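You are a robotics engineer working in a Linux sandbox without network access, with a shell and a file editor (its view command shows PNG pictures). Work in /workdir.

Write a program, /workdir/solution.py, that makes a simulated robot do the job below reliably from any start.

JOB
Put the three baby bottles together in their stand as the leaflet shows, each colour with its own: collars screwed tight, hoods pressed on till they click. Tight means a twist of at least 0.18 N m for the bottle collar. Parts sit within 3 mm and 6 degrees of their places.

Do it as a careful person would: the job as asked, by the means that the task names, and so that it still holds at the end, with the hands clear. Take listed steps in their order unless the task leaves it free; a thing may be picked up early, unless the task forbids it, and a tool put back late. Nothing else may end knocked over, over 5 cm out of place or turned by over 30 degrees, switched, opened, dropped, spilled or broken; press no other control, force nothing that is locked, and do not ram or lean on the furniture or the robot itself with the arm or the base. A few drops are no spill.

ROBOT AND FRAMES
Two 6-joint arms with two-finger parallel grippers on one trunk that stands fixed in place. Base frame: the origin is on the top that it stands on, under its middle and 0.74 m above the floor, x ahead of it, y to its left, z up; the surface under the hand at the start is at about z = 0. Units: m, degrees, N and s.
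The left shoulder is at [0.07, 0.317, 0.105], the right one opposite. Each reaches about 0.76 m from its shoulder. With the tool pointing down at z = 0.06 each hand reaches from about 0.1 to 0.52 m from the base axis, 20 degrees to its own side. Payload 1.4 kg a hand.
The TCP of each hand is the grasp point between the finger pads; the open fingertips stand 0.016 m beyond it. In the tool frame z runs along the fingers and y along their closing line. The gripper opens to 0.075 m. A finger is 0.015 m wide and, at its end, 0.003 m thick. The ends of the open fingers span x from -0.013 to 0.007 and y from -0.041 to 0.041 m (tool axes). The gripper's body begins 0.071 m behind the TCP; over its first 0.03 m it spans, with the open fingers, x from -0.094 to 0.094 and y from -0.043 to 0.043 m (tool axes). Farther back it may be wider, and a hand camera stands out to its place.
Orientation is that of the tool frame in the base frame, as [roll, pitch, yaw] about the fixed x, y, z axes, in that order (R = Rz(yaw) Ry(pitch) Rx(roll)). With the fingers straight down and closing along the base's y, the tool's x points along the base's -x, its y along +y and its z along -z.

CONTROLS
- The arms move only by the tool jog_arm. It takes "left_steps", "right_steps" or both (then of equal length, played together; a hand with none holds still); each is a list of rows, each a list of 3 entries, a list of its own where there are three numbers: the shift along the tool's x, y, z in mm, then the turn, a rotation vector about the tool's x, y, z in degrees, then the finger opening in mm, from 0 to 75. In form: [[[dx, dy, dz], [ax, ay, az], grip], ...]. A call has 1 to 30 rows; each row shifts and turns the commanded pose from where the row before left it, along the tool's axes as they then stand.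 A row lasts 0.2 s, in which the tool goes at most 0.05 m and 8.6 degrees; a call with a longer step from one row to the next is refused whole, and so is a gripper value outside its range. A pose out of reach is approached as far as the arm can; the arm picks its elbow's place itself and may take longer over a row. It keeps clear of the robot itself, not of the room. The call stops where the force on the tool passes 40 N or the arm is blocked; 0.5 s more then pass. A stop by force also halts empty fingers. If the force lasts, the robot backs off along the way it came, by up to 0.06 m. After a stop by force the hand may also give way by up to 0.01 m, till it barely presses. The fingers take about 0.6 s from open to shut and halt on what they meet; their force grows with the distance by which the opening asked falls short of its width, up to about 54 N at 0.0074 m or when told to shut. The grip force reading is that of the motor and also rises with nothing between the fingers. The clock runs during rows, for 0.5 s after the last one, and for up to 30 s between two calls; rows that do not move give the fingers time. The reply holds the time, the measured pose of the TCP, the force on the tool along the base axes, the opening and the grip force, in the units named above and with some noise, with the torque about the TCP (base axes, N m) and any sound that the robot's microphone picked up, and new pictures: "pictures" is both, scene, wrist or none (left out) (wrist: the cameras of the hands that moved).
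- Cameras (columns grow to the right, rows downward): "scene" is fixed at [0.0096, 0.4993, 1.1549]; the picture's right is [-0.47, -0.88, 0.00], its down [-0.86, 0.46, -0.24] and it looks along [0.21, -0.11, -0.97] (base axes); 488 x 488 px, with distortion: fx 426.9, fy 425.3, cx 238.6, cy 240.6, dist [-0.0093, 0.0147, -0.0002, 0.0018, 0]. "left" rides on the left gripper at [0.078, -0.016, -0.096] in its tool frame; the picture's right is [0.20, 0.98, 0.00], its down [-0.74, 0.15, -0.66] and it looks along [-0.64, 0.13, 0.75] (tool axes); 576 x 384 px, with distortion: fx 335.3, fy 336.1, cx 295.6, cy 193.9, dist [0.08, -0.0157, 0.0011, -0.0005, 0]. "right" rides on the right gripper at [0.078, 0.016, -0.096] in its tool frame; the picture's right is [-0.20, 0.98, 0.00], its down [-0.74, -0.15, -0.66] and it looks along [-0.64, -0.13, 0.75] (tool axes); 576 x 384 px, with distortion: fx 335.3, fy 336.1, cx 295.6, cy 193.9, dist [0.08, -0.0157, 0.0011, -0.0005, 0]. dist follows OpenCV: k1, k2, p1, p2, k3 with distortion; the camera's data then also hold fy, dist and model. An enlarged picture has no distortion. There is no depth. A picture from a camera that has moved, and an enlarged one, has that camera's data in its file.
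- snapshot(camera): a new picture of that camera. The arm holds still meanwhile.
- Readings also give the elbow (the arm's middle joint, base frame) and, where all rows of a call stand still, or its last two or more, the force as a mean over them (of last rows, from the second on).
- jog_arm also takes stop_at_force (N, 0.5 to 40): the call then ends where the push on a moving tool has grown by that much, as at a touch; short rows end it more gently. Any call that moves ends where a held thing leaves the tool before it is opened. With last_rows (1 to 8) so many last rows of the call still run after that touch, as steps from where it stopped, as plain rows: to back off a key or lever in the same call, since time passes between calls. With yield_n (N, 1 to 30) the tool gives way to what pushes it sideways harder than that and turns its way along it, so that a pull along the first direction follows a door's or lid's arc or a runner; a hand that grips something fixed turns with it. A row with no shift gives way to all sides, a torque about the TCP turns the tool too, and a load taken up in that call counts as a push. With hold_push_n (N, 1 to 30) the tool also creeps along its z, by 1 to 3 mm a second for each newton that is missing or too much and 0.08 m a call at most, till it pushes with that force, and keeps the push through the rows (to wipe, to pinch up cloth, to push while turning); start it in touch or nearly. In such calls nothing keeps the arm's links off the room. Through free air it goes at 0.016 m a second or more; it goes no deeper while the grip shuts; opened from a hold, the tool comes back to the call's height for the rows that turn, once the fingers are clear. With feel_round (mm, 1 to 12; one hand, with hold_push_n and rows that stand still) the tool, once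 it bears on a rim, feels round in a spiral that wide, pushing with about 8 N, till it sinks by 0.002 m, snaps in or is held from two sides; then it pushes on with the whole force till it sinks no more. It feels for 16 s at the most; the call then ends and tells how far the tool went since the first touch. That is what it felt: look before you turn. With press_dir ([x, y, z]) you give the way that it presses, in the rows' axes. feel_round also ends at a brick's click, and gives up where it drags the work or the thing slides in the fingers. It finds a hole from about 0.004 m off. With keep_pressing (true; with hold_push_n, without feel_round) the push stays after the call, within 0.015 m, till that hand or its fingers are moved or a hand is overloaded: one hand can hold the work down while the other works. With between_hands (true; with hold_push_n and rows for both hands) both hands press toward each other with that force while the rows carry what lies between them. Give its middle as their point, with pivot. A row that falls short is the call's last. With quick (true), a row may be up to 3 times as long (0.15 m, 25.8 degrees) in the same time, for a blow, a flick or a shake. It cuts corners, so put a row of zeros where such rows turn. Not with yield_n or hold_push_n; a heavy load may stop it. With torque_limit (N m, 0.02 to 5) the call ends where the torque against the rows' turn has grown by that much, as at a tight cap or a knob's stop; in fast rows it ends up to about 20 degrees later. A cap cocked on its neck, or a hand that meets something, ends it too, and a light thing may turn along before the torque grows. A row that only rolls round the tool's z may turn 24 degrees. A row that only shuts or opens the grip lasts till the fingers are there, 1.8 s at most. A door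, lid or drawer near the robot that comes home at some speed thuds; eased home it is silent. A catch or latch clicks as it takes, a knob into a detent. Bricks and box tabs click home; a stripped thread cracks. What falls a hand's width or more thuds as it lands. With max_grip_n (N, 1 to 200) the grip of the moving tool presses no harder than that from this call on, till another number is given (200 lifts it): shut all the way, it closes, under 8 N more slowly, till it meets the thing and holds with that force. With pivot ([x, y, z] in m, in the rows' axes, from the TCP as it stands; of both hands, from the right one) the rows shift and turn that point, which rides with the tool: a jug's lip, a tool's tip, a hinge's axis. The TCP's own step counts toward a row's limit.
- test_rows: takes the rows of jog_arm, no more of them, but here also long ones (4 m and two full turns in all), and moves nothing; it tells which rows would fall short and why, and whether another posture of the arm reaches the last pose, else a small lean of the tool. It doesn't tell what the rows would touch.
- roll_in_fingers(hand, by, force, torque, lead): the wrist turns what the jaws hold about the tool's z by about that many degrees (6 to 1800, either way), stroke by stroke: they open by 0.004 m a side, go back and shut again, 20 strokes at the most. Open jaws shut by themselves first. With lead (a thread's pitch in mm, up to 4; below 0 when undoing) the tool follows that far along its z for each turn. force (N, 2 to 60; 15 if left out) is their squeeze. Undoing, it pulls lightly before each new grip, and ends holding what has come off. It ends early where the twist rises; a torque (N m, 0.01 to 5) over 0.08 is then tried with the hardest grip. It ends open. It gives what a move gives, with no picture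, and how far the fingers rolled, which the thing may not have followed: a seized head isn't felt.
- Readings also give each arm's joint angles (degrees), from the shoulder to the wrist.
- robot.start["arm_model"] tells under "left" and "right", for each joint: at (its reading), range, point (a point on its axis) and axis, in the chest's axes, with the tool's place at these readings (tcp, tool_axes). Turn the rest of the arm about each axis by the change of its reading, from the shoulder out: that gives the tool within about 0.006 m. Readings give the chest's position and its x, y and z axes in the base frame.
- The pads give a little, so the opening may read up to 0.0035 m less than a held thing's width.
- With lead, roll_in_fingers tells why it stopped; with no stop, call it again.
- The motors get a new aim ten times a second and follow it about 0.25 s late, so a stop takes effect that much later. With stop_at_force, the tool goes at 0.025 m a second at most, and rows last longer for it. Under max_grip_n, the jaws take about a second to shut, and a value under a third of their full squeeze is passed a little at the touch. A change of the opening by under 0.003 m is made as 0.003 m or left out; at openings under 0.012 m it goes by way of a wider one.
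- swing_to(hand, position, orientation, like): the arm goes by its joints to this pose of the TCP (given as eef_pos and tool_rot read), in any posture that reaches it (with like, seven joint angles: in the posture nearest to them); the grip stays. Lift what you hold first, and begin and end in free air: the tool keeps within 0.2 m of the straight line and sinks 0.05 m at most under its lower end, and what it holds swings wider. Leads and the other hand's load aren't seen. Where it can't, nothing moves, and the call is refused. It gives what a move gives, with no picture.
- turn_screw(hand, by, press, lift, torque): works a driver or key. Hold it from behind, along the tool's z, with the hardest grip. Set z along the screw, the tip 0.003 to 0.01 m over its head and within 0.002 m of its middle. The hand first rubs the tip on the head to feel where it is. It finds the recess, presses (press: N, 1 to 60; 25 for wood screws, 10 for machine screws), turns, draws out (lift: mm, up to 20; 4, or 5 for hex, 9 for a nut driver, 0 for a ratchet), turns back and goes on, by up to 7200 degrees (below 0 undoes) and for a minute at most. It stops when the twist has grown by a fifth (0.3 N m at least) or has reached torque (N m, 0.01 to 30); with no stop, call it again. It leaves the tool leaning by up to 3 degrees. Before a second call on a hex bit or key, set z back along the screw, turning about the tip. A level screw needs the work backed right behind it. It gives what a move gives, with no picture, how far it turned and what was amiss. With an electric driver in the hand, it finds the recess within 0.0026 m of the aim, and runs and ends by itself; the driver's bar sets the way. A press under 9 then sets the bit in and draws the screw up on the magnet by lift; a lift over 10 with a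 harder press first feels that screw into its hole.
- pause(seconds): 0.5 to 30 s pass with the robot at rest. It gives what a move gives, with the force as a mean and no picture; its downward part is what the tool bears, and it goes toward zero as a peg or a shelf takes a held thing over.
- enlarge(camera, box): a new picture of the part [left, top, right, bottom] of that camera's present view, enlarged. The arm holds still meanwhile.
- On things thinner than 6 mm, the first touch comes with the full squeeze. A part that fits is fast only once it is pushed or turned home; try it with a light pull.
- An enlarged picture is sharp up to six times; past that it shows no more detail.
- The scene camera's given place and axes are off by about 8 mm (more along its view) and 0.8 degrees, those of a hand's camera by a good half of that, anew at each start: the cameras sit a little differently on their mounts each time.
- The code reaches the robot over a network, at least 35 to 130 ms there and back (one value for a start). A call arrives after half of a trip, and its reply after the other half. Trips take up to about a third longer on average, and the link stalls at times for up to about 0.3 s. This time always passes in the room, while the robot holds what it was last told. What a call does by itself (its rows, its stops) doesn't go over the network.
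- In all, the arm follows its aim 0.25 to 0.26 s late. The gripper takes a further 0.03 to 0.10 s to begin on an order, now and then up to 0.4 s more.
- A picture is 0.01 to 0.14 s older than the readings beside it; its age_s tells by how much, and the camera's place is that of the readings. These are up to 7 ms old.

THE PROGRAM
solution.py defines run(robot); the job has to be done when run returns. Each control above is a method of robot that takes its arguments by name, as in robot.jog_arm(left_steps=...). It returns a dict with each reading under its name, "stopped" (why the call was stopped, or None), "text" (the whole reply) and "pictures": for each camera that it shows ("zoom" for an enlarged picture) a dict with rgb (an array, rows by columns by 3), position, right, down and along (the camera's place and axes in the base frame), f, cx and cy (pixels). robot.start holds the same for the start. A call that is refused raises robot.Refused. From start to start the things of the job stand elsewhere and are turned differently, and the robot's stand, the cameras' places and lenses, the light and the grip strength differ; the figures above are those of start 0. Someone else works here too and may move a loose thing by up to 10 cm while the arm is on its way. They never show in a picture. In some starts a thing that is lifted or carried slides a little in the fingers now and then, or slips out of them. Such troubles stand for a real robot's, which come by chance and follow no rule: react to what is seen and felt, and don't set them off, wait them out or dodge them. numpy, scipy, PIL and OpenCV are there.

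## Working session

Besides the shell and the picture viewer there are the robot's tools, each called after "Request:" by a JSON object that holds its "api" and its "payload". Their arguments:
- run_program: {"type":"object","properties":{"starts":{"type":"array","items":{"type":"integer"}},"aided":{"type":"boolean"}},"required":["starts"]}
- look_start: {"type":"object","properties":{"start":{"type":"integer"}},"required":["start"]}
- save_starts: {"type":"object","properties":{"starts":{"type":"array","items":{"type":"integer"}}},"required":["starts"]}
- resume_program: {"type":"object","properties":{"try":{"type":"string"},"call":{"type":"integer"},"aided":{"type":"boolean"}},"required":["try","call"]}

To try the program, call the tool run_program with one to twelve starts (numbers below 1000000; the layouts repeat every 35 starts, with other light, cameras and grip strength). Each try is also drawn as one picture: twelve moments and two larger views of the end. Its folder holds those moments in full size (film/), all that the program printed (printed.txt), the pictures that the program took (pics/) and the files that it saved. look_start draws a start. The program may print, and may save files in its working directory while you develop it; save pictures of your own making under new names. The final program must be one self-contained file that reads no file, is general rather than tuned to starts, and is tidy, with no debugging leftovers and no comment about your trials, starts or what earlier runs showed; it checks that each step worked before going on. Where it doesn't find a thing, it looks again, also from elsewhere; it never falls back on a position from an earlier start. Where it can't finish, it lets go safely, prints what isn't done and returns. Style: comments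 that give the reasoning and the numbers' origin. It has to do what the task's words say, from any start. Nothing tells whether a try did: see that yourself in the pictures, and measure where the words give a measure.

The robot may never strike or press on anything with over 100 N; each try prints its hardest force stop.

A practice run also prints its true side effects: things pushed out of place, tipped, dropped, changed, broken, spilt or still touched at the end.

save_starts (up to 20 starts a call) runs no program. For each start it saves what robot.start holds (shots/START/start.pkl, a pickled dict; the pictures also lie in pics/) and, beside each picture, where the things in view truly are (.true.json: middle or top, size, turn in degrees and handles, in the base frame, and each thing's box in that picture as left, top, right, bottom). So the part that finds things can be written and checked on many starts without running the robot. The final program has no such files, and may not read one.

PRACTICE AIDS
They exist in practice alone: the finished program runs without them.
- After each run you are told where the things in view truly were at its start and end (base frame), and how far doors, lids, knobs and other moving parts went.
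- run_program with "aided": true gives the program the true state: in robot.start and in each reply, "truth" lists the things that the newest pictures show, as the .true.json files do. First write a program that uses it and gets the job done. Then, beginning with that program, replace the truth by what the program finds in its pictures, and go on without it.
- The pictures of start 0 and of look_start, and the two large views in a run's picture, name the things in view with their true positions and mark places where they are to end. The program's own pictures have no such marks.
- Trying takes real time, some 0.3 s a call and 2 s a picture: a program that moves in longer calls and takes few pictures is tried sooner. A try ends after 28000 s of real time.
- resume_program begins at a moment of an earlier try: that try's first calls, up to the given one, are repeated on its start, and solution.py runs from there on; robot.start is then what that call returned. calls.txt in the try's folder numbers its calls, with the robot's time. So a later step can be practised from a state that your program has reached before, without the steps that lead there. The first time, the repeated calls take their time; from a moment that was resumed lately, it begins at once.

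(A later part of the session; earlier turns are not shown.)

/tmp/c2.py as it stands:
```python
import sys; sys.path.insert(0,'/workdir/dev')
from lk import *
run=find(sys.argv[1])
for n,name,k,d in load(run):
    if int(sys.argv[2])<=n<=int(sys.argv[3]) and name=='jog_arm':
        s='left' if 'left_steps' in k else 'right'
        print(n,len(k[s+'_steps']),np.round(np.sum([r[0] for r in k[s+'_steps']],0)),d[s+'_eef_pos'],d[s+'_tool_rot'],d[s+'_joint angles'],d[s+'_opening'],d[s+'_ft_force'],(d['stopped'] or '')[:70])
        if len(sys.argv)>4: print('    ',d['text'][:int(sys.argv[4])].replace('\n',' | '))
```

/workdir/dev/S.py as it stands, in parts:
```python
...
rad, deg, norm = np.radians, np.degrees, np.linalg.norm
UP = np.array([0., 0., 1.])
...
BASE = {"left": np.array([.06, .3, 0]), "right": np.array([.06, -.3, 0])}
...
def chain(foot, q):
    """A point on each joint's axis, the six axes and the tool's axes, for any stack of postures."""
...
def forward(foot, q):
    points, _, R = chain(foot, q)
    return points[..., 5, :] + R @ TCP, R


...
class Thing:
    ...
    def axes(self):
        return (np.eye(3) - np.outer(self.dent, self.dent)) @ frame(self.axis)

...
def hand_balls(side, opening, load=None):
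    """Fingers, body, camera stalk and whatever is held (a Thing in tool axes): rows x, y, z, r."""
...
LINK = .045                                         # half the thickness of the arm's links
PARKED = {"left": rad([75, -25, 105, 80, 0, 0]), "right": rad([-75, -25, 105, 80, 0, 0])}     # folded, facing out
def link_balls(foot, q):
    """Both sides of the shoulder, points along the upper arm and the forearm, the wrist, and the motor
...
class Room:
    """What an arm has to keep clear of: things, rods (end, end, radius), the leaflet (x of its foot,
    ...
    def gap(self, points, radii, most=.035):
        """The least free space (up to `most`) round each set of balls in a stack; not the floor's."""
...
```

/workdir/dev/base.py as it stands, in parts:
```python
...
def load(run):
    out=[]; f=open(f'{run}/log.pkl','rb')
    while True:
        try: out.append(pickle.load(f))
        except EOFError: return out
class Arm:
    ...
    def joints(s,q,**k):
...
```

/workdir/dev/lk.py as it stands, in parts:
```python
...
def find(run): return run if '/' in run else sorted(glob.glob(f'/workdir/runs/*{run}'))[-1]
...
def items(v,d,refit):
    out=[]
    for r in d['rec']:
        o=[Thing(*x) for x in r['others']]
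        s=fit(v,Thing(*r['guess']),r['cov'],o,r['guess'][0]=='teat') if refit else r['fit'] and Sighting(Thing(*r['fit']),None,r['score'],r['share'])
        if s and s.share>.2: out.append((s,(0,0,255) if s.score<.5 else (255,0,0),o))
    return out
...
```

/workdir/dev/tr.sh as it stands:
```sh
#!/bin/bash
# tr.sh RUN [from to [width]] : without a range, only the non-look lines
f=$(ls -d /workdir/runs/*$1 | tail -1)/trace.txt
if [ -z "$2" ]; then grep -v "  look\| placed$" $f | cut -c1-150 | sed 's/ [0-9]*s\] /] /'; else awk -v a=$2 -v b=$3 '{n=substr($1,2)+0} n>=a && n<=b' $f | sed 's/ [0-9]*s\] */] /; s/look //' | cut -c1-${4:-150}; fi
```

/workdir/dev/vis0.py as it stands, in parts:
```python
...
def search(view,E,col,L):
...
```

```bash
cd /workdir && dev/tr.sh 030_start148 | grep -v "turn F\|sits True\|^.*put \|let_go off" | sed -n 1,200p | cut -c1-170 | awk 'NR>8' | head -70
```

```text
[208] grip yellow bottle [0.1  0.51 0.03] axis [-1.   -0.04  0.02] left lean 60 h 68 q [108.  16. 122.  69.  23. -74.] 0.4s
[215] trouble: the fingers do not get down round the yellow bottle
[219] grip pink bottle [0.43 0.48 0.03] axis [-0.86  0.5   0.02] left lean 65 h 68 q [  40.   16.  116.   31.   19. -111.] 0.3s
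[245] grip yellow bottle [0.11 0.5  0.03] axis [-1.   -0.02  0.01] left lean 60 h 68 q [116. -15. 151.  39.  35. -61.] 0.4s
[269] grip blue vent [0.19 0.42 0.02] axis [ 0.48 -0.85  0.2 ] left lean 55 h 75 q [  7.  -7. 143.  54. -22.  65.] 0.3s
[295] grip blue vent [0.34 0.53 0.03] axis [-0.27  0.94  0.21] left lean 70 h 75 q [ 51.  33.  85.  66.   6. -55.] 0.2s
[318] grip blue vent [0.51 0.5  0.02] axis [ 0.97 -0.14  0.19] left lean 95 h 75 q [24. 50. 54. 62.  8. 32.] 2.3s
[329] set_down blue vent
[329] DROP blue vent row 3 of 25
[331] trouble: the left arm was dropped on purpose
[338] grip blue vent [0.45 0.51 0.02] axis [ 0.86 -0.47  0.19] left lean 105 h 36 q [36. 30. 91. 47. 23. 62.] 2.6s
[348] set_down blue vent
[358] grip blue vent [0.15 0.6  0.02] axis [0.91 0.38 0.18] left lean 60 h 75 q [ 59.  32.  93.  67. -19.  31.] 0.3s
[367] DROP blue vent row 12 of 19
[369] trouble: the left arm was dropped on purpose
[378] grip blue vent [0.24 0.32 0.02] axis [-0.79  0.57  0.23] left lean 65 h 75 q [  36.  -31.  152.   55.   11. -109.] 0.3s
[402] grip beige teat [0.47 0.41 0.01] axis [ 0.01 -0.35  0.94] left lean 25 h 31 q [11. 33. 80. 67.  5. 99.] 0.2s
[425] grip beige teat [0.39 0.4  0.01] axis [ 0.02 -0.25  0.97] left lean 25 h 31 q [ 15.  15. 107.  56.  11.  92.] 0.2s
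[506] trouble: no beige teat found
[568] trouble: no beige teat found
[630] trouble: no beige teat found
[691] trouble: no beige teat found
[740] grip beige teat [0.06 0.56 0.02] axis [0.01 0.   1.  ] left lean 20 h 31 q [ 93.  -6. 129.  42.  13.  44.] 0.2s
[764] grip green collar [ 0.23 -0.02  0.02] axis [0.01 0.   1.  ] left lean 25 h 14 q [-63.   8. 120.  27.  -0.  -2.] 0.3s
[787] grip pink collar [ 0.33 -0.11  0.02] axis [0.01 0.01 1.  ] left lean 25 h 14 q [-58.  37.  78.  43. -12. -29.] 0.3s
[795] trouble: the grip on the pink collar failed at 0 mm
[801] grip yellow collar [0.36 0.01 0.02] axis [0.01 0.   1.  ] left lean 25 h 14 q [-43.  20. 105.  30.   2.   2.] 0.4s
[825] grip pink collar [ 0.28 -0.04  0.02] axis [0.01 0.   1.  ] left lean 25 h 14 q [-57.  19. 106.  30.   1.   1.] 0.4s
[835] DROP pink collar row 11 of 15
[837] trouble: the left arm was dropped on purpose
[845] sits False [0.02 0.11 0.06] tilt 0.0
[876] trouble: no grip on the pink collar
[879] trouble: no grip on the pink collar
[882] trouble: no grip on the pink collar
[885] trouble: no grip on the pink collar
[888] trouble: no grip on the pink collar
[891] trouble: no grip on the pink collar
[894] trouble: no grip on the pink collar
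[897] trouble: no grip on the pink collar
[898] stroke left 10 [420. 340. 260.]
[970] green collar tight
[970] stroke left 15 [410. 330. 250.]
[1039] yellow collar tight
[1042] grip green hood [ 0.55 -0.15  0.03] axis [0.3  0.02 0.95] right lean 55 h 28 q [  6.  49.  64.  47. -45. -42.] 0.1s
[1070] grip yellow hood [ 0.24 -0.13  0.03] axis [0.02 0.   1.  ] left lean 25 h 28 q [-67.  30.  87.  39.   1.   0.] 0.3s
[1100]   press F [-0.8  0.8  4.5]  
[1101]   press F [-1.2  0.5  9.6]  
[1102]   press F [ 0.2  0.8 19.4]  snap
[1105] green hood clicked
[1112]   press F [-1.2  0.4  3.5]  
[1113]   press F [ 0.  -0.3 12.5]  
[1114]   press F [-2.1  0.2 18.1]  snap
[1117] yellow hood clicked
[1118] green bottle done
[1118] not done: the pink bottle, from fitting the collar on
[1118] yellow bottle done
```

```bash
cd /workdir && cat src/30_world.py
```

```text
# ------------------------------------------------------------------------------ what is where

CELL = .003
SURE = 1.2                                          # credit that no single picture can give


class World:
    """One Kalman filter over both arms' faults and all things' places and axes. Each sighting thus
    both finds a thing and calibrates the arm, and the newest one counts most where the hand now is."""

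    def __init__(self, arms):
        self.arms, self.things = arms, []
        self.covariance = block_diag(fault_covariance(), fault_covariance())
        self.looked_from = {arm: arm.motors for arm in arms}
        self.last_seen = {}                         # where each sort of part last went missing
        self.leaflet = 1, 0, 0                      # x of its foot, least and most y; once they are known
        self.dropped = set()                        # the sorts that may lie any way up

    def rows(self, member):
        size = len(FAULT_SPREAD)
        if member in self.arms:
            return size * self.arms.index(member) + np.arange(size)
        return 2 * size + 6 * self.things.index(member) + np.arange(6)

    def add(self, thing, shift, tilt):
        self.things.append(thing)
        self.covariance = block_diag(self.covariance, thing.spread(shift, tilt))

    def remove(self, thing):
        for axis in (0, 1):
            self.covariance = np.delete(self.covariance, self.rows(thing), axis)
        self.things.remove(thing)

    def lose(self, thing):
        if thing.rested or thing.holder:
            place = thing.holder.pose()[0] if thing.holder else thing.place
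            self.last_seen.setdefault((thing.colour, thing.kind), []).append(place)
        self.remove(thing)

    def renew(self, thing, pose, shift, tilt, holder=None):
        """Start a thing afresh at the pose of another."""
        self.remove(thing)
        thing.place, thing.axis, thing.dent, thing.holder = pose.place, pose.axis, pose.dent, holder
        self.add(thing, shift, tilt)

    def shake(self, things, shift, tilt=0.):
        """These things may have been moved a little, all as one."""
        rows = np.concatenate([self.rows(thing) for thing in things])
        self.covariance[np.ix_(rows, rows)] += np.tile(things[0].spread(shift, tilt), (len(things),) * 2)

    def joined(self, rates):
        whole = np.zeros((len(next(iter(rates.values()))), len(self.covariance)))
        for member, rate in rates.items():
            whole[:, self.rows(member)] = rate
        return whole

    def learn(self, rates, misfit, noise, limit=np.inf):
        """Take in a measurement that misses its forecast by `misfit` and changes with the members at
        these rates. One that is off by many times the spread counts less; beyond `limit`, not at all."""
        rates = self.joined(rates)
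        shared = self.covariance @ rates.T
        spread = rates @ shared + noise
        surprise = misfit @ np.linalg.solve(spread, misfit)
        if surprise > limit:
            return False
        gain = np.linalg.solve(spread * max(1, surprise / (6 + 2 * len(misfit))), shared.T).T
        self.covariance = self.covariance - gain @ shared.T
        self.covariance = (self.covariance + self.covariance.T) / 2
        change = gain @ misfit
        for arm in self.arms:
            arm.faults = arm.faults + change[self.rows(arm)]
        for thing in self.things:
            thing.nudge(change[self.rows(thing)])
        return True

    def learn_mount(self, views):
        """Where the fingers show tells how the camera sits on the hand."""
        arm, misfit, mount = views[0].arm, mount_misfit(views), slice(MOUNT_SHIFT.start, MOUNT_TURN.stop)
        spread, x = FAULT_SPREAD[mount], np.zeros(6)

        def residuals(x):
            return np.r_[misfit(np.r_[np.zeros(mount.start), x * spread, 0, 0, 0]) / 2, x]

        def rates(x):
            return np.array([residuals(x + e) - residuals(x - e) for e in .02 * np.eye(6)]).T / .04

        for softness in (10, 3, .7):
            best = least_squares(residuals, x, rates, loss="cauchy", f_scale=softness)
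            x = best.x
        arm.faults[mount], rows = x * spread, self.rows(arm)[mount]
        self.covariance[np.ix_(rows, rows)] = np.linalg.inv(best.jac.T @ best.jac + np.eye(6)) * np.outer(spread, spread)

    def rest(self, thing):
        """A loose thing touches the table or a board; a ring stands level on its plate."""
        thing.rested = True
        if thing.kind == "ring":
            self.learn({thing: np.eye(6)[2:5]}, np.r_[BOARD, 0, 0] - thing.state()[2:5], np.diag([.0003, .002, .002]) ** 2, 60)
            return
        r, h, z = thing.lowest()
        rate = np.r_[UP, -r * unit(thing.axis[:2]), h]
        self.learn({thing: rate[None]}, np.array([BOARD / 2 - z]), np.array([[.004 ** 2]]), 16)

    def tie(self, thing, base, height, shift, tilt):
        """The thing sits on the other's axis at this height, within a shift and a tilt."""
        rate = np.eye(6) + height * np.eye(6, k=3)
        self.learn({thing: np.eye(6), base: -rate}, rate @ base.state() - thing.state(),
                   np.diag(np.r_[shift, tilt, tilt, 1] ** 2))

    def forecast(self, view, thing):
        """The thing in the camera's frame, and how that changes with the arm's faults and its own state."""
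        arm, small = view.arm, 1e-5
        faults = arm.faults + np.r_[[0 * arm.faults], small * np.eye(len(arm.faults))]
        p, R = arm.camera(faults) if thing.holder else view.pose(faults)
        states = np.c_[apply(R.swapaxes(1, 2), thing.place - p), thing.axis @ R]
        return thing.within(p[0], R[0]), {arm: (states[1:] - states[0]).T / small, thing: block_diag(R[0].T, R[0].T)}

    def take_in(self, view, thing, sighting, limit):
        guess, rates = self.forecast(view, thing)
        return self.learn(rates, sighting.thing.state() - guess.state(), sighting.covariance, limit)

    def in_view(self, view):
        """The things in front of the camera, each in the camera's frame."""
        pose, camera = view.pose(), view.arm.camera()
        seen = {t: t.within(*camera if t.holder else pose) for t in self.things if t.holder in (None, view.arm)}
        return {t: s for t, s in seen.items() if .03 < s.middle()[2] and norm(s.middle()) < .6
                and (abs(s.middle()[:2]) - .03 < s.middle()[2] * view.centre / view.f).all()}

    def drift(self, view):
        """What was learnt of the wander fades over some 30 degrees of the joints' way."""
        arm, rows = view.arm, self.rows(view.arm)[WANDER]
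        kept = np.exp(-norm(view.motors - self.looked_from[arm]) / rad(30) - .01)
        self.looked_from[arm], arm.faults[WANDER] = view.motors, kept * arm.faults[WANDER]
        self.covariance[rows] *= kept
        self.covariance[:, rows] *= kept
        self.covariance[rows, rows] += (1 - kept ** 2) * FAULT_SPREAD[WANDER] ** 2

    def two_faced(self, thing):
        """Whether it may be the other way round. The band of a lying bottle is the same both ways, and so
        nearly is the outline of a fallen collar or hood; only printed lines and inner edges tell."""
        fallen = thing.kind in ("collar", "hood") and (thing.colour, thing.kind) in self.dropped
        return not (thing.holder or thing.seated) and (fallen or thing.kind == "bottle" and thing.axis[2] < .5)

    def track(self, view, thing):
        """Follow a known thing into a view: its score, 0 if it is missing, None if it is hidden."""
        guess, rates = self.forecast(view, thing)
        rates = self.joined(rates)
        others = [seen for t, seen in self.in_view(view).items() if t is not thing]
        sighting = fit(view, guess, rates @ self.covariance @ rates.T, others, thing.kind == "teat" or bool(thing.holder))
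        if not sighting or sighting.share < .25:
            return None
        taken = sighting.score >= GOOD and self.take_in(view, thing, sighting, 60)
        if not taken and sighting.score > .8 and sighting.share > .5 and not (thing.seated or thing.holder):
            self.shake([thing], .01, rad(10))       # plain to see but a little way off: it has rolled or been nudged
            taken = self.take_in(view, thing, sighting, 60)
        if not taken:
            if sighting.share < (.6 if sighting.score > .15 else .4):
                return None
            thing.credit -= SURE * sighting.share * ramp(-norm(guess.middle()), -.6, -.35)
            return 0
        # Seen from near by, true parts match by 0.8 or more, and other things by 0.67 at the most.
        thing.best = max(thing.best, sighting.score * min(sighting.share + .2, 1))
        proven = thing.best > .72 or thing.credit > SURE or thing.seated
        thing.credit = min(thing.credit + sighting.score * sighting.share, 1.9 * SURE if proven else SURE)
        if self.two_faced(thing):
            twin = fit(view, sighting.thing.reversed(), sighting.covariance * 1e-6, others)
            thing.sense += (sighting.score - twin.score) * sighting.share if twin else 0
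            if thing.sense < 0:
                thing.sense *= -1
                self.renew(thing, thing.reversed(), .003, rad(4))
        return sighting.score

    def missing(self):
        """The sorts of part of which not all are known for sure."""
        sure = [(t.colour, t.kind) for t in self.things if t.credit > SURE or t.seated or t.holder]
        return {(colour, kind) for colour in KINDS for kind in KINDS[colour]
                if sure.count((colour, kind)) < (3 if kind in ("vent", "teat") else 1)}

    def study(self, view, covered=()):
        """Bring everything up to date from a view; returns what `track` said of each thing."""
        self.drift(view)
        # The plainest things come first, so that the faint ones are sought in a narrow place.
        order = sorted(self.in_view(view), key=lambda t: (not t.holder, t.kind in ("bottle", "teat"), -t.credit))
        shown = {thing: self.track(view, thing) for thing in order if thing not in covered}
        # A loose thing that fits poorly may be of another kind, or tilted: it is sought anew.
        poor = [t for t, score in shown.items() if score is not None and not (t.seated or t.holder)
                and score < .8 and t.best < .9]
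        wanted = self.missing() | {(t.colour, kind) for t in poor for kind in KINDS[t.colour]}
        known = [seen for t, seen in self.in_view(view).items() if t not in poor and shown.get(t) != 0 or t.seated or t.holder]
        for sighting in discover(view, known, wanted, self.dropped):
            thing = sighting.thing.carried(*view.pose())
            rivals = [t for t in self.things if not t.holder and t.colour == thing.colour
                      and norm(t.middle() - thing.middle()) < .028]
            if all(not t.seated and (shown.get(t) == 0 or sighting.score > max(shown.get(t) or 0, t.best - .05) + .06)
                   for t in rivals):
                for rival in rivals:
                    self.remove(rival)
                self.add(thing, .1, 1)
                self.take_in(view, thing, sighting, np.inf)
                thing.credit = thing.best = sighting.score * sighting.share
        self.weed()
        return shown

    def weed(self):
        """Forget what was missed too often, what has turned out to be in the very place of a surer
        thing, and the leaflet's drawings: those seem to lie in or behind it."""
        foot, y_low, y_high = self.leaflet
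        for thing in [t for t in self.things if not (t.seated or t.holder)]:
            x, y, z = thing.middle()
            double = any(t is not thing and not t.holder and t.colour == thing.colour and (t.seated or t.credit >= thing.credit)
                         and norm(t.middle() - thing.middle()) < .012 for t in self.things)
            if double or x > foot + .17 or x - z * np.tan(rad(30)) > foot + .004 and y_low + .015 < y < y_high - .015:
                self.remove(thing)
            elif thing.credit < .1:
                self.lose(thing)
            elif thing.credit > SURE and not thing.rested:
                self.rest(thing)


class Table:
    """What the pictures show of the top itself, averaged over all views on a grid of 3 mm: where it
    is bare wood, how deep its tint is, and where it is black at the height of the pegs' holes."""

    def __init__(self):
        self.cells = np.stack(np.meshgrid(np.arange(0, .7, CELL), np.arange(-.9, .92, CELL), indexing="ij"), -1)
        self.sums, self.counts = np.zeros((2, 3) + self.cells.shape[:2], np.float32)

    def add(self, view):
        p, R = view.pose()
        grey = view.image.mean(2)
        wood = (abs(view.cold) < .07) & (abs(view.deep) < .2)
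        around = cv2.medianBlur(grey.astype(np.uint8), 25)
        hole = ramp(1 - grey / (around + 5.), .45, .65) * (blur(wood, 6) < .5)
        for layer, (z, image) in enumerate(((0, wood), (0, np.clip(view.deep, -.25, .1)), (PEG_TOP, hole))):
            points = (self.cells - p[:2]) @ R[:2] + (z - p[2]) * R[2]
            pixels = view.pixel(points)
            usable = sample(np.float32(~view.fingers), pixels) * (norm(points, axis=-1) < .5)
            self.sums[layer] += usable * sample(np.float32(image), pixels)
            self.counts[layer] += usable

    def mean(self, layer):
        return self.sums[layer] / (self.counts[layer] + .5)

    def spots(self, radius):
        """Places 3 cm apart with bare wood all round."""
        clearing = CELL * cv2.distanceTransform(np.uint8(self.mean(0) > .5), cv2.DIST_L2, 0)
        return self.cells[::10, ::10][clearing[::10, ::10] > radius]

    def leaflet(self, middle):
        """The leaflet's foot, 0.42 m long and roughly behind the stand, is a step from the wood's tint
        to the paper's. Returns its x and its least and most y, with room for its being askew."""
        x, y = np.moveaxis(self.cells, -1, 0)
        deep = blur(self.mean(1), 1)
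        step = np.clip(np.roll(deep, 4, 0) - np.roll(deep, -4, 0), 0, .15)
        best = np.argmax(cv2.blur(step, (round(.42 / CELL), 3)) * (x > .42) * (x < .62) * (abs(y - middle) < .11))
        return x.flat[best] - .008, y.flat[best] - .222, y.flat[best] + .222

    def pegs(self, things, leaflet):
        """The row of three black spots that is not made of collars, print or the robot's screws."""
        black = np.minimum(blur(self.mean(2), 1), .3)
        x, y = np.moveaxis(self.cells, -1, 0)
        black[(x < .12) | (x > leaflet[0] - .03) & (y > leaflet[1]) & (y < leaflet[2]) | (y < leaflet[1])] = 0
        for thing in things:
            if thing.kind == "collar":
                black[norm(self.cells - thing.place[:2], axis=-1) < .045] = 0
        rows = []
        for step in PEG_PITCH * about(2, rad(np.arange(0, 180, 1.5)))[:, :2, 0]:
            shift = np.round(step / CELL).astype(int)
            total = black + np.roll(black, shift, (0, 1)) + np.roll(black, -shift, (0, 1))
            rows.append((total.max(), self.cells.reshape(-1, 2)[total.argmax()] + np.outer([-1, 0, 1], step)))
        return max(rows, key=lambda row: row[0])[1]
```

```bash
cd /workdir && dev/tr.sh 030_start148 0 1200 400 | grep -n "[+-]beige teat\|survey " | cut -c1-260 | head -20; python3 - <<'E'
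import sys; sys.path.insert(0,'/workdir/dev')
from lk import *
run=find('030_start148'); last={}
for n,name,k,d in load(run):
    for t in d.get('truth',[]):
        if 'teat' in t['name'] and 'hood' not in t['name']:
            c=tuple(np.round(t['centre'],2))
            if c not in last and c[2]<.05: last[c]=n; print(n,c,t.get('tilt'))
E
```

```text
1:[16] l 6   +beige teat[0.45 0.38 0.01] +beige teat[0.37 0.37 0.01] +green collar[ 0.21 -0.03  0.03] +green ring[0.4  0.18 0.01] +yellow ring[0.34 0.11 0.02]
2:[16] l 8  yr90/10 gr78/7 bt51/10 +beige teat[0.38 0.39 0.02] +green bottle[ 0.56 -0.13  0.03] +yellow collar[0.37 0.01 0.03] -beige teat
3:[16] l 10  yr90/8 gr91/10 bt63/10 bt89/10 +beige teat[0.39 0.4  0.01] +pink ring[0.44 0.28 0.02] -beige teat
13:[31] r  survey gc79/5 gr87/5 yr67/10 yc77/9 pr71/10 bt83/10
14:[33] r  survey gc76/6 yc76/8 ph92/10 pc93/10 yh92/10 gh93/4
15:[35] r  survey yc95/5 ph91/6 pc85/10 yh87/10 gh91/3
16:[37] r  survey gr88/6 pr87/10 bt85/10 bt79/10 +blue vent[0.47 0.51 0.02]
17:[39] r  survey gc88/10 gr58/4 yr89/10 yc95/5 yh98/4
18:[42] l  survey bv97/10 +blue vent[0.34 0.53 0.03] +pink bottle[0.4  0.63 0.08]
19:[44] l  survey bv92/10 bv96/9 pb90/10
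20:[46] l  survey bv87/6 bt89/10 bt82/10 pb82/10 +blue vent[0.2  0.43 0.02] +yellow bottle[0.1  0.51 0.03]
21:[48] l  survey gr90/6 pr88/10 gh99/3
22:[50] l  survey bv94/9 yb90/10 +beige teat[ 0.04  0.56 -0.03]
23:[52] l  survey gr91/10 yr94/6 pr75/8 bt92/10 bt89/10
24:[54] l  survey gc83/10 yc76/9 ph90/10 pc86/10 yh91/5 gh87/10
25:[56] l  survey gr74/9 yr84/10 pr73/6 bv93/10 bv82/5 bt88/10 bt87/10
26:[58] l  survey yb84/8 bt20/10! +beige teat[ 0.06  0.56 -0.01] -beige teat
27:[60] l  survey bv97/7 bv97/3 pb82/4 +green bottle[0.5  0.62 0.08]
28:[62] l  survey bv96/9 bv92/10 bt89/10 pb88/9 yb65/10 gb85/10 bt33/8! -beige teat
29:[64] l  survey gc87/10 ph92/3 pc95/10 yh90/7
0 (np.float64(0.06), np.float64(0.56), np.float64(0.02)) 0
0 (np.float64(0.39), np.float64(0.4), np.float64(0.02)) 14
0 (np.float64(0.47), np.float64(0.4), np.float64(0.02)) 20
```

```bash
cd /workdir && dev/tr.sh 030_start153 | grep -v "turn F\|sits True\|press F" | cut -c1-170 | awk 'NR>8' | head -70
```

```text
[230] put yellow bottle lean 10 open 0.0513 q [  6. -34. 137.  70.  -7. -44.]
[230] DROP yellow bottle row 1 of 14
[232] trouble: the left arm was dropped on purpose
[238] grip pink bottle [ 0.24 -0.24  0.03] axis [ 0.38 -0.93 -0.  ] right lean 50 h 68 q [-19.  13. 131.  65. -29.  41.] 0.5s
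[248] put pink bottle lean 50 open 0.0508 q [62. 40. 73. 17. -6. -5.]
[248] DROP pink bottle row 21 of 26
[250] trouble: the right arm was dropped on purpose
[259] grip yellow bottle [0.17 0.68 0.07] axis [0.02 0.01 1.  ] left lean 10 h 68 q [72. 27. 80. 63.  0.  6.] 0.4s
[268] put yellow bottle lean 10 open 0.0508 q [ -2. -33. 137.  70.   8.  53.]
[277] let_go off [-1.34  0.25 -0.29] F [-0.6 -0.3  4.7] 
[283] sits False [ 0.12 -0.2   0.01] tilt 0.0
[289] grip pink bottle [0.25 0.1  0.03] axis [-1.    0.01  0.  ] right lean 60 h 68 q [ 82.  40.  82.  64.  31. -98.] 0.4s
[300] put pink bottle lean 59 open 0.051 q [62. 35. 87. -1. -7. -4.]
[307] let_go off [ 0.27  0.41 -0.54] F [-2.3 -4.4  0.5] 
[313] grip blue vent [0.31 0.61 0.02] axis [ 0.87 -0.45  0.19] left lean 70 h 75 q [39. 37. 79. 67. -8. 66.] 0.3s
[323] put blue vent lean 69 open 0.0354 q [-51. -39. 147.  52. -68. -68.]
[332] let_go off [1.23 0.78 6.07] F [ 0.  -1.4  0.9] 
[339] grip blue vent [0.43 0.72 0.01] axis [0.9  0.43 0.08] left lean 120 h 75 q [50. 53. 55. 39. 13. 20.] 1.5s
[349] set_down blue vent
[354] let_go off [0. 0. 0.] F [-2.3  4.8  1.9] 
[360] grip blue vent [0.11 0.51 0.02] axis [0.94 0.18 0.3 ] left lean 75 h 75 q [ 64.  -3. 129.  52.   2.  53.] 2.2s
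[369] set_down blue vent
[373] let_go off [0. 0. 0.] F [-0.7 -0.2  1.1] stopped in row 6 (left hand): the force on the too
[379] grip blue vent [ 0.24 -0.24  0.02] axis [ 0.38 -0.89  0.24] right lean 55 h 75 q [-14.  -0. 135.  58. -17.  51.] 0.3s
[388] put blue vent lean 56 open 0.035 q [ 59.  36.  71.  18. -17. -12.]
[388] DROP blue vent row 17 of 25
[390] trouble: the right arm was dropped on purpose
[396] grip blue vent [0.21 0.18 0.02] axis [ 0.89 -0.42  0.21] right lean 55 h 75 q [ 60.  46.  70.  57. -24.  82.] 0.3s
[409] put blue vent lean 56 open 0.0355 q [80. 36. 72. 16.  0.  1.]
[410] trouble: the right arm was out of reach
[411] set_down blue vent
[416] let_go off [0. 0. 0.] F [-0.9 -0.1  0.4] stopped in row 3 (right hand): the force on the to
[421] grip blue vent [ 0.21 -0.39  0.02] axis [0.92 0.32 0.2 ] right lean 55 h 75 q [-13.  11. 125.  65.  12. -30.] 0.3s
[431] put blue vent lean 55 open 0.035 q [69. 38. 68. 22. 23. 17.]
[443] let_go off [1.38 1.8  7.68] F [1.8 3.7 3.1] 
[451] grip blue vent [0.39 0.16 0.01] axis [0.94 0.32 0.14] left lean 90 h 75 q [-20.  28.  92.  53.  -5. -38.] 2.4s
[460] set_down blue vent
[464] let_go off [0. 0. 0.] F [-0.4  0.5  5.5] 
[471] grip blue vent [0.24 0.15 0.02] axis [ 0.68 -0.71  0.2 ] right lean 65 h 75 q [ 59.  40.  76.  60. -13. 105.] 0.3s
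[483] put blue vent lean 65 open 0.0352 q [80. 32. 86. -2. -1. -1.]
[483] DROP blue vent row 5 of 23
[485] trouble: the right arm was dropped on purpose
[497] grip blue vent [0.19 0.19 0.02] axis [ 0.86 -0.48  0.19] right lean 55 h 75 q [ 63.  44.  74.  52. -24.  90.] 0.3s
[510] put blue vent lean 56 open 0.0354 q [80. 37. 70. 17.  0.  0.]
[511] trouble: the right arm was out of reach
[512] set_down blue vent
[517] let_go off [0. 0. 0.] F [-2.2  0.3 -0.3] stopped in row 3 (right hand): the force on the to
[522] grip blue vent [ 0.21 -0.39  0.02] axis [0.9  0.38 0.2 ] right lean 55 h 75 q [-11.  10. 126.  64.  13. -32.] 0.2s
[532] put blue vent lean 54 open 0.035 q [ 76.  41.  62.  26. -19. -14.]
[540] let_go off [-0.85  0.92  8.96] F [-1.2 -3.8 -1.1] 
[549] sits False [0.21 2.26 1.63] tilt 7.3
[549] trouble: the blue vent does not sit in its place
[555] sits False [0.13 2.39 2.09] tilt 7.9
[555] trouble: no grip on the blue vent
[561] sits False [0.24 2.28 2.13] tilt 7.8
[561] trouble: no grip on the blue vent
[564] grip beige teat [0.34 0.53 0.02] axis [0. 0. 1.] left lean 25 h 31 q [ 38.   9. 115.  31.  -0.  -0.] 0.2s
[574] put beige teat lean 26 open 0.0099 q [ -8. -27. 118.  64.   2.   5.]
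[585] let_go off [ 0.84 -0.81  2.54] F [1.1 0.1 5.6] 
[590] grip beige teat [0.26 0.46 0.01] axis [-0.   -0.25  0.97] left lean 20 h 31 q [ 32.  -6. 129.  53.   7. 103.] 0.2s
[601] put beige teat lean 18 open 0.0104 q [-12.  -2.  97.  66.  -1.  -8.]
[608] let_go off [ 1.02 -0.19  0.85] F [ 1.6 -0.4  4.4] 
[613] grip green collar [0.16 0.07 0.02] axis [0.01 0.01 1.  ] left lean 20 h 14 q [-62.  -2. 128.  47.  20.  70.] 0.4s
[623] put green collar lean 21 open 0.0512 q [ -8. -24. 122.  61.   1.   5.]
[631] let_go off [-0.75 -0.13  0.81] F [-0.8  0.7  3.4] stopped in row 3 (left hand): the force on the too
[636] grip pink collar [0.37 0.07 0.02] axis [0.03 0.26 0.97] left lean 20 h 14 q [ -33.   27.   94.   58.   -6. -107.] 0.4s
[645] put pink collar lean 20 open 0.0508 q [-12.  -4. 107.  57.  -1.  -6.]
[652] let_go off [-0.99 -0.03 -0.16] F [ 0.7 -0.8  8.6] 
[655] stroke left 15 [430. 350. 270.]
[722] green collar tight
```

```bash
cd /workdir && cat src/15_parts.py; dev/tr.sh 030_start153 532 556 220; python3 /tmp/c2.py 030_start153 533 543 | cut -c1-220
```

```text
# ------------------------------------------------------------------------------ the parts
# Every part is a solid of revolution. OUTLINE: (radius, height) in mm up its opaque skin,
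# measured on enlarged pictures. BULK: cylinders (radius, from, to) in mm that enclose it.
# A part's place is the middle of its foot, its axis points to its top.

OUTLINE = {
    "bottle": [(26, 54.7), (26, 82.6)],              # the rest of it is clear plastic
    "vent": [(0, 0), (3, 0), (4, 1), (4, 47.3), (15, 66.8), (15, 71), (18.4, 71), (18.4, 79.3),
             (8.6, 79.3), (8.6, 83), (0, 83)],
    "teat": [(0, 0), (18.5, 0), (18.5, 2.5), (13.8, 2.5), (13.8, 10.2), (12.9, 13), (6.4, 20.6),
             (5.2, 24), (6.2, 31.5), (5.6, 33.8), (3, 36.6), (0, 37)],
    "collar": [(20, 0), (25.4, 0), (26.1, 1.2), (26.1, 18.8), (25.5, 19.4), (22.3, 19.4), (22.5, 25.7),
               (21.6, 26.7), (14.5, 26.7), (14.5, 24.7), (20, 24.7), (20, 0)],
    "hood": [(0, 45), (23, 45), (23, 0), (25.8, 0), (25.8, 40.7), (19.8, 46.6), (0, 46.6)],
    "ring": [(26.5, 0), (31, 0), (31, 23), (27.7, 23), (26.5, 21.4), (26.5, 0)]}
# A bottle's clear wall pales what lies behind it, so it counts as hiding that.
COVER = {**OUTLINE, "bottle": [(0, 0), (25.5, 0), (26, 85), (18.5, 98), (18.5, 110), (0, 110)]}
PRINTED = {"bottle": [(25.75, 15.4), (25.75, 27.8), (25.75, 40.2)]}       # the measuring lines
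BULK = {"bottle": [(26, 0, 92), (19, 92, 110)], "vent": [(4.5, 0, 50), (11, 50, 61), (18.5, 61, 83)],
        "teat": [(18.5, 0, 2.5), (14, 0, 17), (6.5, 17, 37)], "collar": [(26.1, 0, 27)],
        "hood": [(26, 0, 47)], "ring": [(31, -8, 23)]}
MIDDLE = {"bottle": .0687, "vent": .062, "teat": .01, "collar": .013, "hood": .023, "ring": .012}    # of what shows
LYING = {"vent": 78, "teat": 113}                   # tilt of those that rest on their flange and their tip
COLOURS = ("green", "pink", "yellow")
KINDS = {"pink": ("ring", "bottle", "collar", "hood"), "green": ("ring", "bottle", "collar", "hood"),
         "yellow": ("ring", "bottle", "collar", "hood"), "blue": ("vent",), "beige": ("teat",)}
PEG_TOP, PEG_RADIUS, PEG_PITCH = .044, .0085, .105  # the three drying pegs on one of the boards
BOARD = .008                                        # thickness of the boards and the stand's plate


class Thing:
    """A part in some frame: the base's, a camera's, or the tool's if an arm is its holder."""

    def __init__(self, kind, colour, place, axis, dent=0 * UP):
        self.kind, self.colour, self.place, self.axis = kind, colour, place, axis
        self.dent = dent                            # a grip flattens rubber along this, by its length squared
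        self.holder, self.seated = None, False
        self.credit = 0                             # grows with each sighting, drops with each miss
        self.best = 0                               # its best score in any picture
        self.sense = 0                              # evidence that it is this way round
        self.rested = False                         # whether the filter knows that it touches the table

    def __str__(self):
        return f"{self.colour} {self.kind}"

    def at(self, height):
        return self.place + height * self.axis

    def middle(self):
        return self.at(MIDDLE[self.kind])

    def axes(self):
        return (np.eye(3) - np.outer(self.dent, self.dent)) @ frame(self.axis)

    def state(self):
        return np.r_[self.place, self.axis]

    def nudge(self, change):
        self.place, self.axis = self.place + change[:3], unit(self.axis + change[3:])

    def carried(self, p, R):
        """The same part, seen from outside a frame that stands at p, R."""
        return Thing(self.kind, self.colour, p + R @ self.place, R @ self.axis, R @ self.dent)

    def within(self, p, R):
        return self.carried(-R.T @ p, R.T)

    def reversed(self):
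        return Thing(self.kind, self.colour, self.at(2 * MIDDLE[self.kind]), -self.axis)

    def lowest(self):
        """Radius and height of the rim that comes nearest the table, and that rim's lowest z."""
        r, h = np.array(COVER[self.kind]).T / 1000
        z = self.place[2] + h * self.axis[2] - r * np.hypot(*self.axis[:2])
        return r[z.argmin()], h[z.argmin()], z.min()

    def spread(self, shift, tilt):
        """Covariance of the state for these likely shifts (m) and tilts (rad) about the middle."""
        lever = np.vstack([-MIDDLE[self.kind] * np.eye(3), np.eye(3)])
        covariance = lever @ (tilt ** 2 * (np.eye(3) - np.outer(self.axis, self.axis)) + 1e-8 * np.eye(3)) @ lever.T
        covariance[:3, :3] += np.diag(np.square(shift) * np.ones(3))
        return covariance
[532] r  watch<pick bv*95/8 e(-2.5,3.5,1.8) t77/78
[532] put blue vent lean 54 open 0.035 q [ 76.  41.  62.  26. -19. -14.]
[534] r  watch<line_up bv*89/8 e(0.2,4.8,0.0) t1/2 bt96/6
[537] r  watch<line_up bv*76/4 e(-1.2,5.0,0.5) t2/2 bt89/10 bt93/10 yb86/4 e(-0.8,4.3,0.5) t0/0
[539] r  watch<line_up bv*82/4 e(-0.6,4.6,0.7) t1/0 bt94/8 bt91/10 yb86/4 e(-0.8,4.3,0.5) t0/0
[540] let_go off [-0.85  0.92  8.96] F [-1.2 -3.8 -1.1] 
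[543] r  sits<accept 
[547] l  inspect<sits gr83/6 pr79/6 yr69/6 bv85/5 bv90/7 bv82/8 e(-0.5,2.2,-0.1) t6/10 bt94/10 gb58/10 yb60/10 e(-1.0,4.1,0.5) t1/0 pb57/10
[549] l  inspect<sits gr78/5 pr82/4 yr66/3 bv78/8 bv84/8 e(-0.5,3.3,-0.7) t7/10 bt88/10 bt94/5 gb38/8! yb45/5? e(-1.0,4.1,0.5) t1/0
[549] sits False [0.21 2.26 1.63] tilt 7.3
[549] trouble: the blue vent does not sit in its place
[551] l  sits<accept gr78/5 pr83/4 yr62/3 bv78/8 bv83/8 e(-0.6,3.6,-0.8) t8/10 bt84/10 bt94/5 yb45/5? e(-0.9,4.1,0.5) t1/0 gb40/8!
[553] l  inspect<sits gr75/5 yr71/6 bv86/4 e(-0.5,3.6,-0.4) t8/10 bt82/10 bt93/10 yb55/10 e(-0.8,4.2,0.5) t1/0 gb33/8!
[555] l  inspect<sits gr91/6 pc84/10 pr89/6 bv88/4 bv97/4 bv86/7 e(-0.4,3.6,-0.2) t8/10 bt91/4 bt97/10 yb42/3? e(-0.8,4.2,0.5) t1/0 pb74/10 gb82/10
[555] sits False [0.13 2.39 2.09] tilt 7.9
[555] trouble: no grip on the blue vent
533 25 [-635.  443.   53.] [0.164, 0.3051, 0.2195] [-178.5, 57.2, -80.2] [76.3, 47.4, 0.0, 31.8, 45.6, 71.9, -13.1] 0.035 [-1.6, -5.4, -3.1] 
535 6 [47. -4. 30.] [0.1682, 0.3055, 0.1567] [179.8, 56.8, -82.1] [75.8, 41.8, 0.0, 56.2, 27.3, 71.5, -12.5] 0.035 [0.8, 5.0, 0.9] 
536 2 [-6.  0. -2.] [0.168, 0.307, 0.1607] [180.0, 57.4, -81.8] [75.8, 41.7, 0.0, 55.8, 27.1, 71.2, -12.6] 0.035 [-0.1, 0.1, -2.4] 
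538 2 [ 2.  1. -2.] [0.1668, 0.3051, 0.1611] [180.0, 59.4, -81.4] [75.6, 39.3, 0.0, 61.2, 22.2, 70.3, -12.2] 0.035 [0.8, 5.6, 1.9] 
540 6 [13. -1. 10.] [0.1646, 0.3066, 0.1519] [-178.8, 58.8, -80.4] [76.1, 39.8, 0.0, 62.1, 21.2, 71.2, -12.6] 0.035 [-1.2, -3.8, -1.1] 
541 2 [0. 0. 0.] [0.1641, 0.3067, 0.1514] [-178.5, 58.8, -80.1] [76.1, 39.7, 0.0, 62.3, 21.1, 71.3, -12.7] 0.0541 [0.1, 1.7, 1.9] 
542 8 [-65.  -0. -44.] [0.1656, 0.3071, 0.2353] [-178.3, 59.3, -79.9] [76.0, 48.1, 0.0, 28.2, 46.3, 71.1, -12.7] 0.0541 [1.0, 0.7, 0.3] 
```

```bash
cd /workdir && python3 dev/lk.py 030_start153 538 543 545 547 -r -n 2
```

```text
(no output)
```

View /workdir/v/a.png

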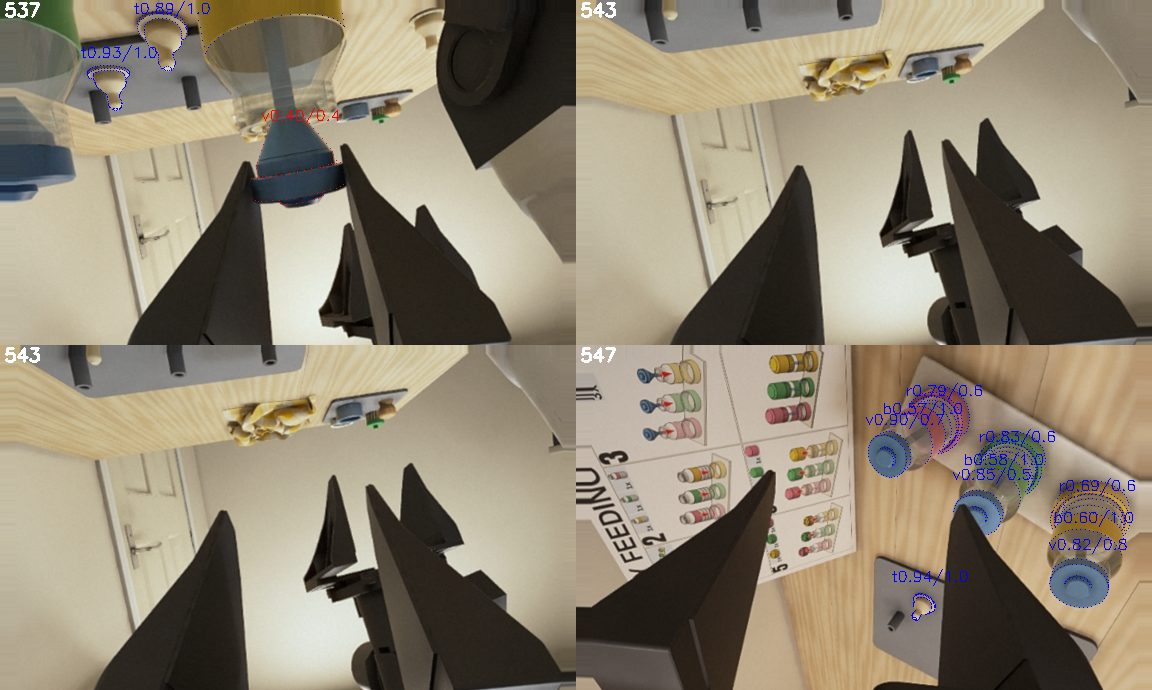

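```bash
cd /workdir && cat > /tmp/g4.py <<'E'
import sys; sys.path.insert(0,'/tmp')
from g import *
def rods(other):
    ft=BASE[other]; (joints, axes, _), tip = chain(ft, PARKED[other]), forward(ft, PARKED[other])[0]
    return {'hand':(joints[4], tip, .1),'base':(ft,ft+.1*UP,LINK),'sh':(joints[1] - .055 * axes[1], joints[1] + .055 * axes[1], .05),**{n:(a,b,.055) for n,a,b in zip(('upper','fore','wr'),joints[1:4], joints[2:5])},
      'mast':(0 * UP, UP, .045),'mfoot':(0 * UP, .08 * UP, .07)}
def gaps(side,q,op):
    other='left' if side=='right' else 'right'; ft=BASE[side]
    p,R=forward(ft,q); b=hand_balls(side,op/1000); l=link_balls(ft,q)[4:]; P=np.r_[p+b[:,:3]@R.T,l]; r=np.r_[b[:,3],[LINK]*len(l)]
    out={}
    for k,rod in rods(other).items():
        g=Room([],[rod],(9,0,0),-9,0).gap(P[:,None],r[:,None],.2); out[k]=(g.min(),g.argmin()-len(P))
    return out
rows=[]
for way,op,t in o:
    m=re.search(r'\(row (\d+): ([^;]*); short by ([\d.]+)',t)
    if m and 'other' in m.group(2):
        i=int(m.group(1)); g=gaps('left',way[i-1],op); k=min(list(g)[:6],key=lambda k:g[k][0]); rows.append((round(g[k][0],3),k,int(g[k][1]),deg(way[i]).round().tolist()))
rows.sort(reverse=True)
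for r in rows[:12]: print(r)
print(np.percentile([r[0] for r in rows],[0,25,50,75,100]))
for s,q in (('right',[80,40,40,39,-1,4]),('right',[80,45,30,49,-3,7]),('left',[-81,35,73,44,12,29]),('left',[-82,41,64,53,13,41]),('left',[-77,31,94,20,35,39])):
    print(q,{k:(round(v[0],3),int(v[1])) for k,v in gaps(s,rad(q),35).items() if v[0]<.1})
E
python3 /tmp/g4.py | sed 's/np.float64//g'; python3 dev/lk.py 030_start148 50 58 62 -n 2
```

```text
((0.049), 'fore', -21, [-85.0, 5.0, 79.0, 45.0, 4.0, 69.0])
((0.043), 'upper', -63, [-78.0, 2.0, 82.0, 37.0, 12.0, -56.0])
((0.038), 'upper', -28, [-79.0, 7.0, 83.0, 32.0, 6.0, 22.0])
((0.038), 'fore', -34, [-77.0, 8.0, 79.0, 17.0, 16.0, 35.0])
((0.036), 'fore', -21, [-84.0, 10.0, 73.0, 44.0, -10.0, 78.0])
((0.032), 'upper', -65, [-83.0, -9.0, 97.0, 16.0, 24.0, 71.0])
((0.03), 'upper', -2, [-83.0, 22.0, 81.0, 4.0, -32.0, 4.0])
((0.029), 'fore', -11, [-85.0, 3.0, 76.0, 13.0, -46.0, -68.0])
((0.027), 'upper', -17, [-87.0, 10.0, 80.0, 51.0, 0.0, -75.0])
((0.027), 'upper', -65, [-81.0, 7.0, 89.0, 30.0, 10.0, -42.0])
((0.026), 'fore', -1, [-86.0, 16.0, 84.0, 32.0, -23.0, 66.0])
((0.026), 'fore', -23, [-76.0, 14.0, 78.0, 10.0, 26.0, 62.0])
[-0.025  0.002  0.01   0.019  0.049]
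[80, 40, 40, 39, -1, 4] {'hand': ((0.053), -107), 'sh': ((0.091), -105), 'upper': ((0.009), -15), 'fore': ((0.007), -21), 'mast': ((0.023), -5)}
[80, 45, 30, 49, -3, 7] {'hand': ((0.058), -107), 'sh': ((0.078), -105), 'upper': ((0.003), -15), 'fore': ((0.008), -14), 'mast': ((0.024), -6)}
[-81, 35, 73, 44, 12, 29] {'base': ((0.049), -34), 'sh': ((0.039), -70), 'upper': ((0.001), -23), 'fore': ((0.031), -1), 'mast': ((0.017), -5), 'mfoot': ((0.089), -11)}
[-82, 41, 64, 53, 13, 41] {'base': ((0.041), -76), 'sh': ((0.018), -70), 'upper': ((-0.009), -1), 'fore': ((0.032), -3), 'mast': ((0.016), -5)}
[-77, 31, 94, 20, 35, 39] {'base': ((0.047), -107), 'sh': ((0.034), -70), 'upper': ((0.034), -21), 'fore': ((0.094), -1), 'mast': ((0.036), -5), 'mfoot': ((0.09), -17)}
```

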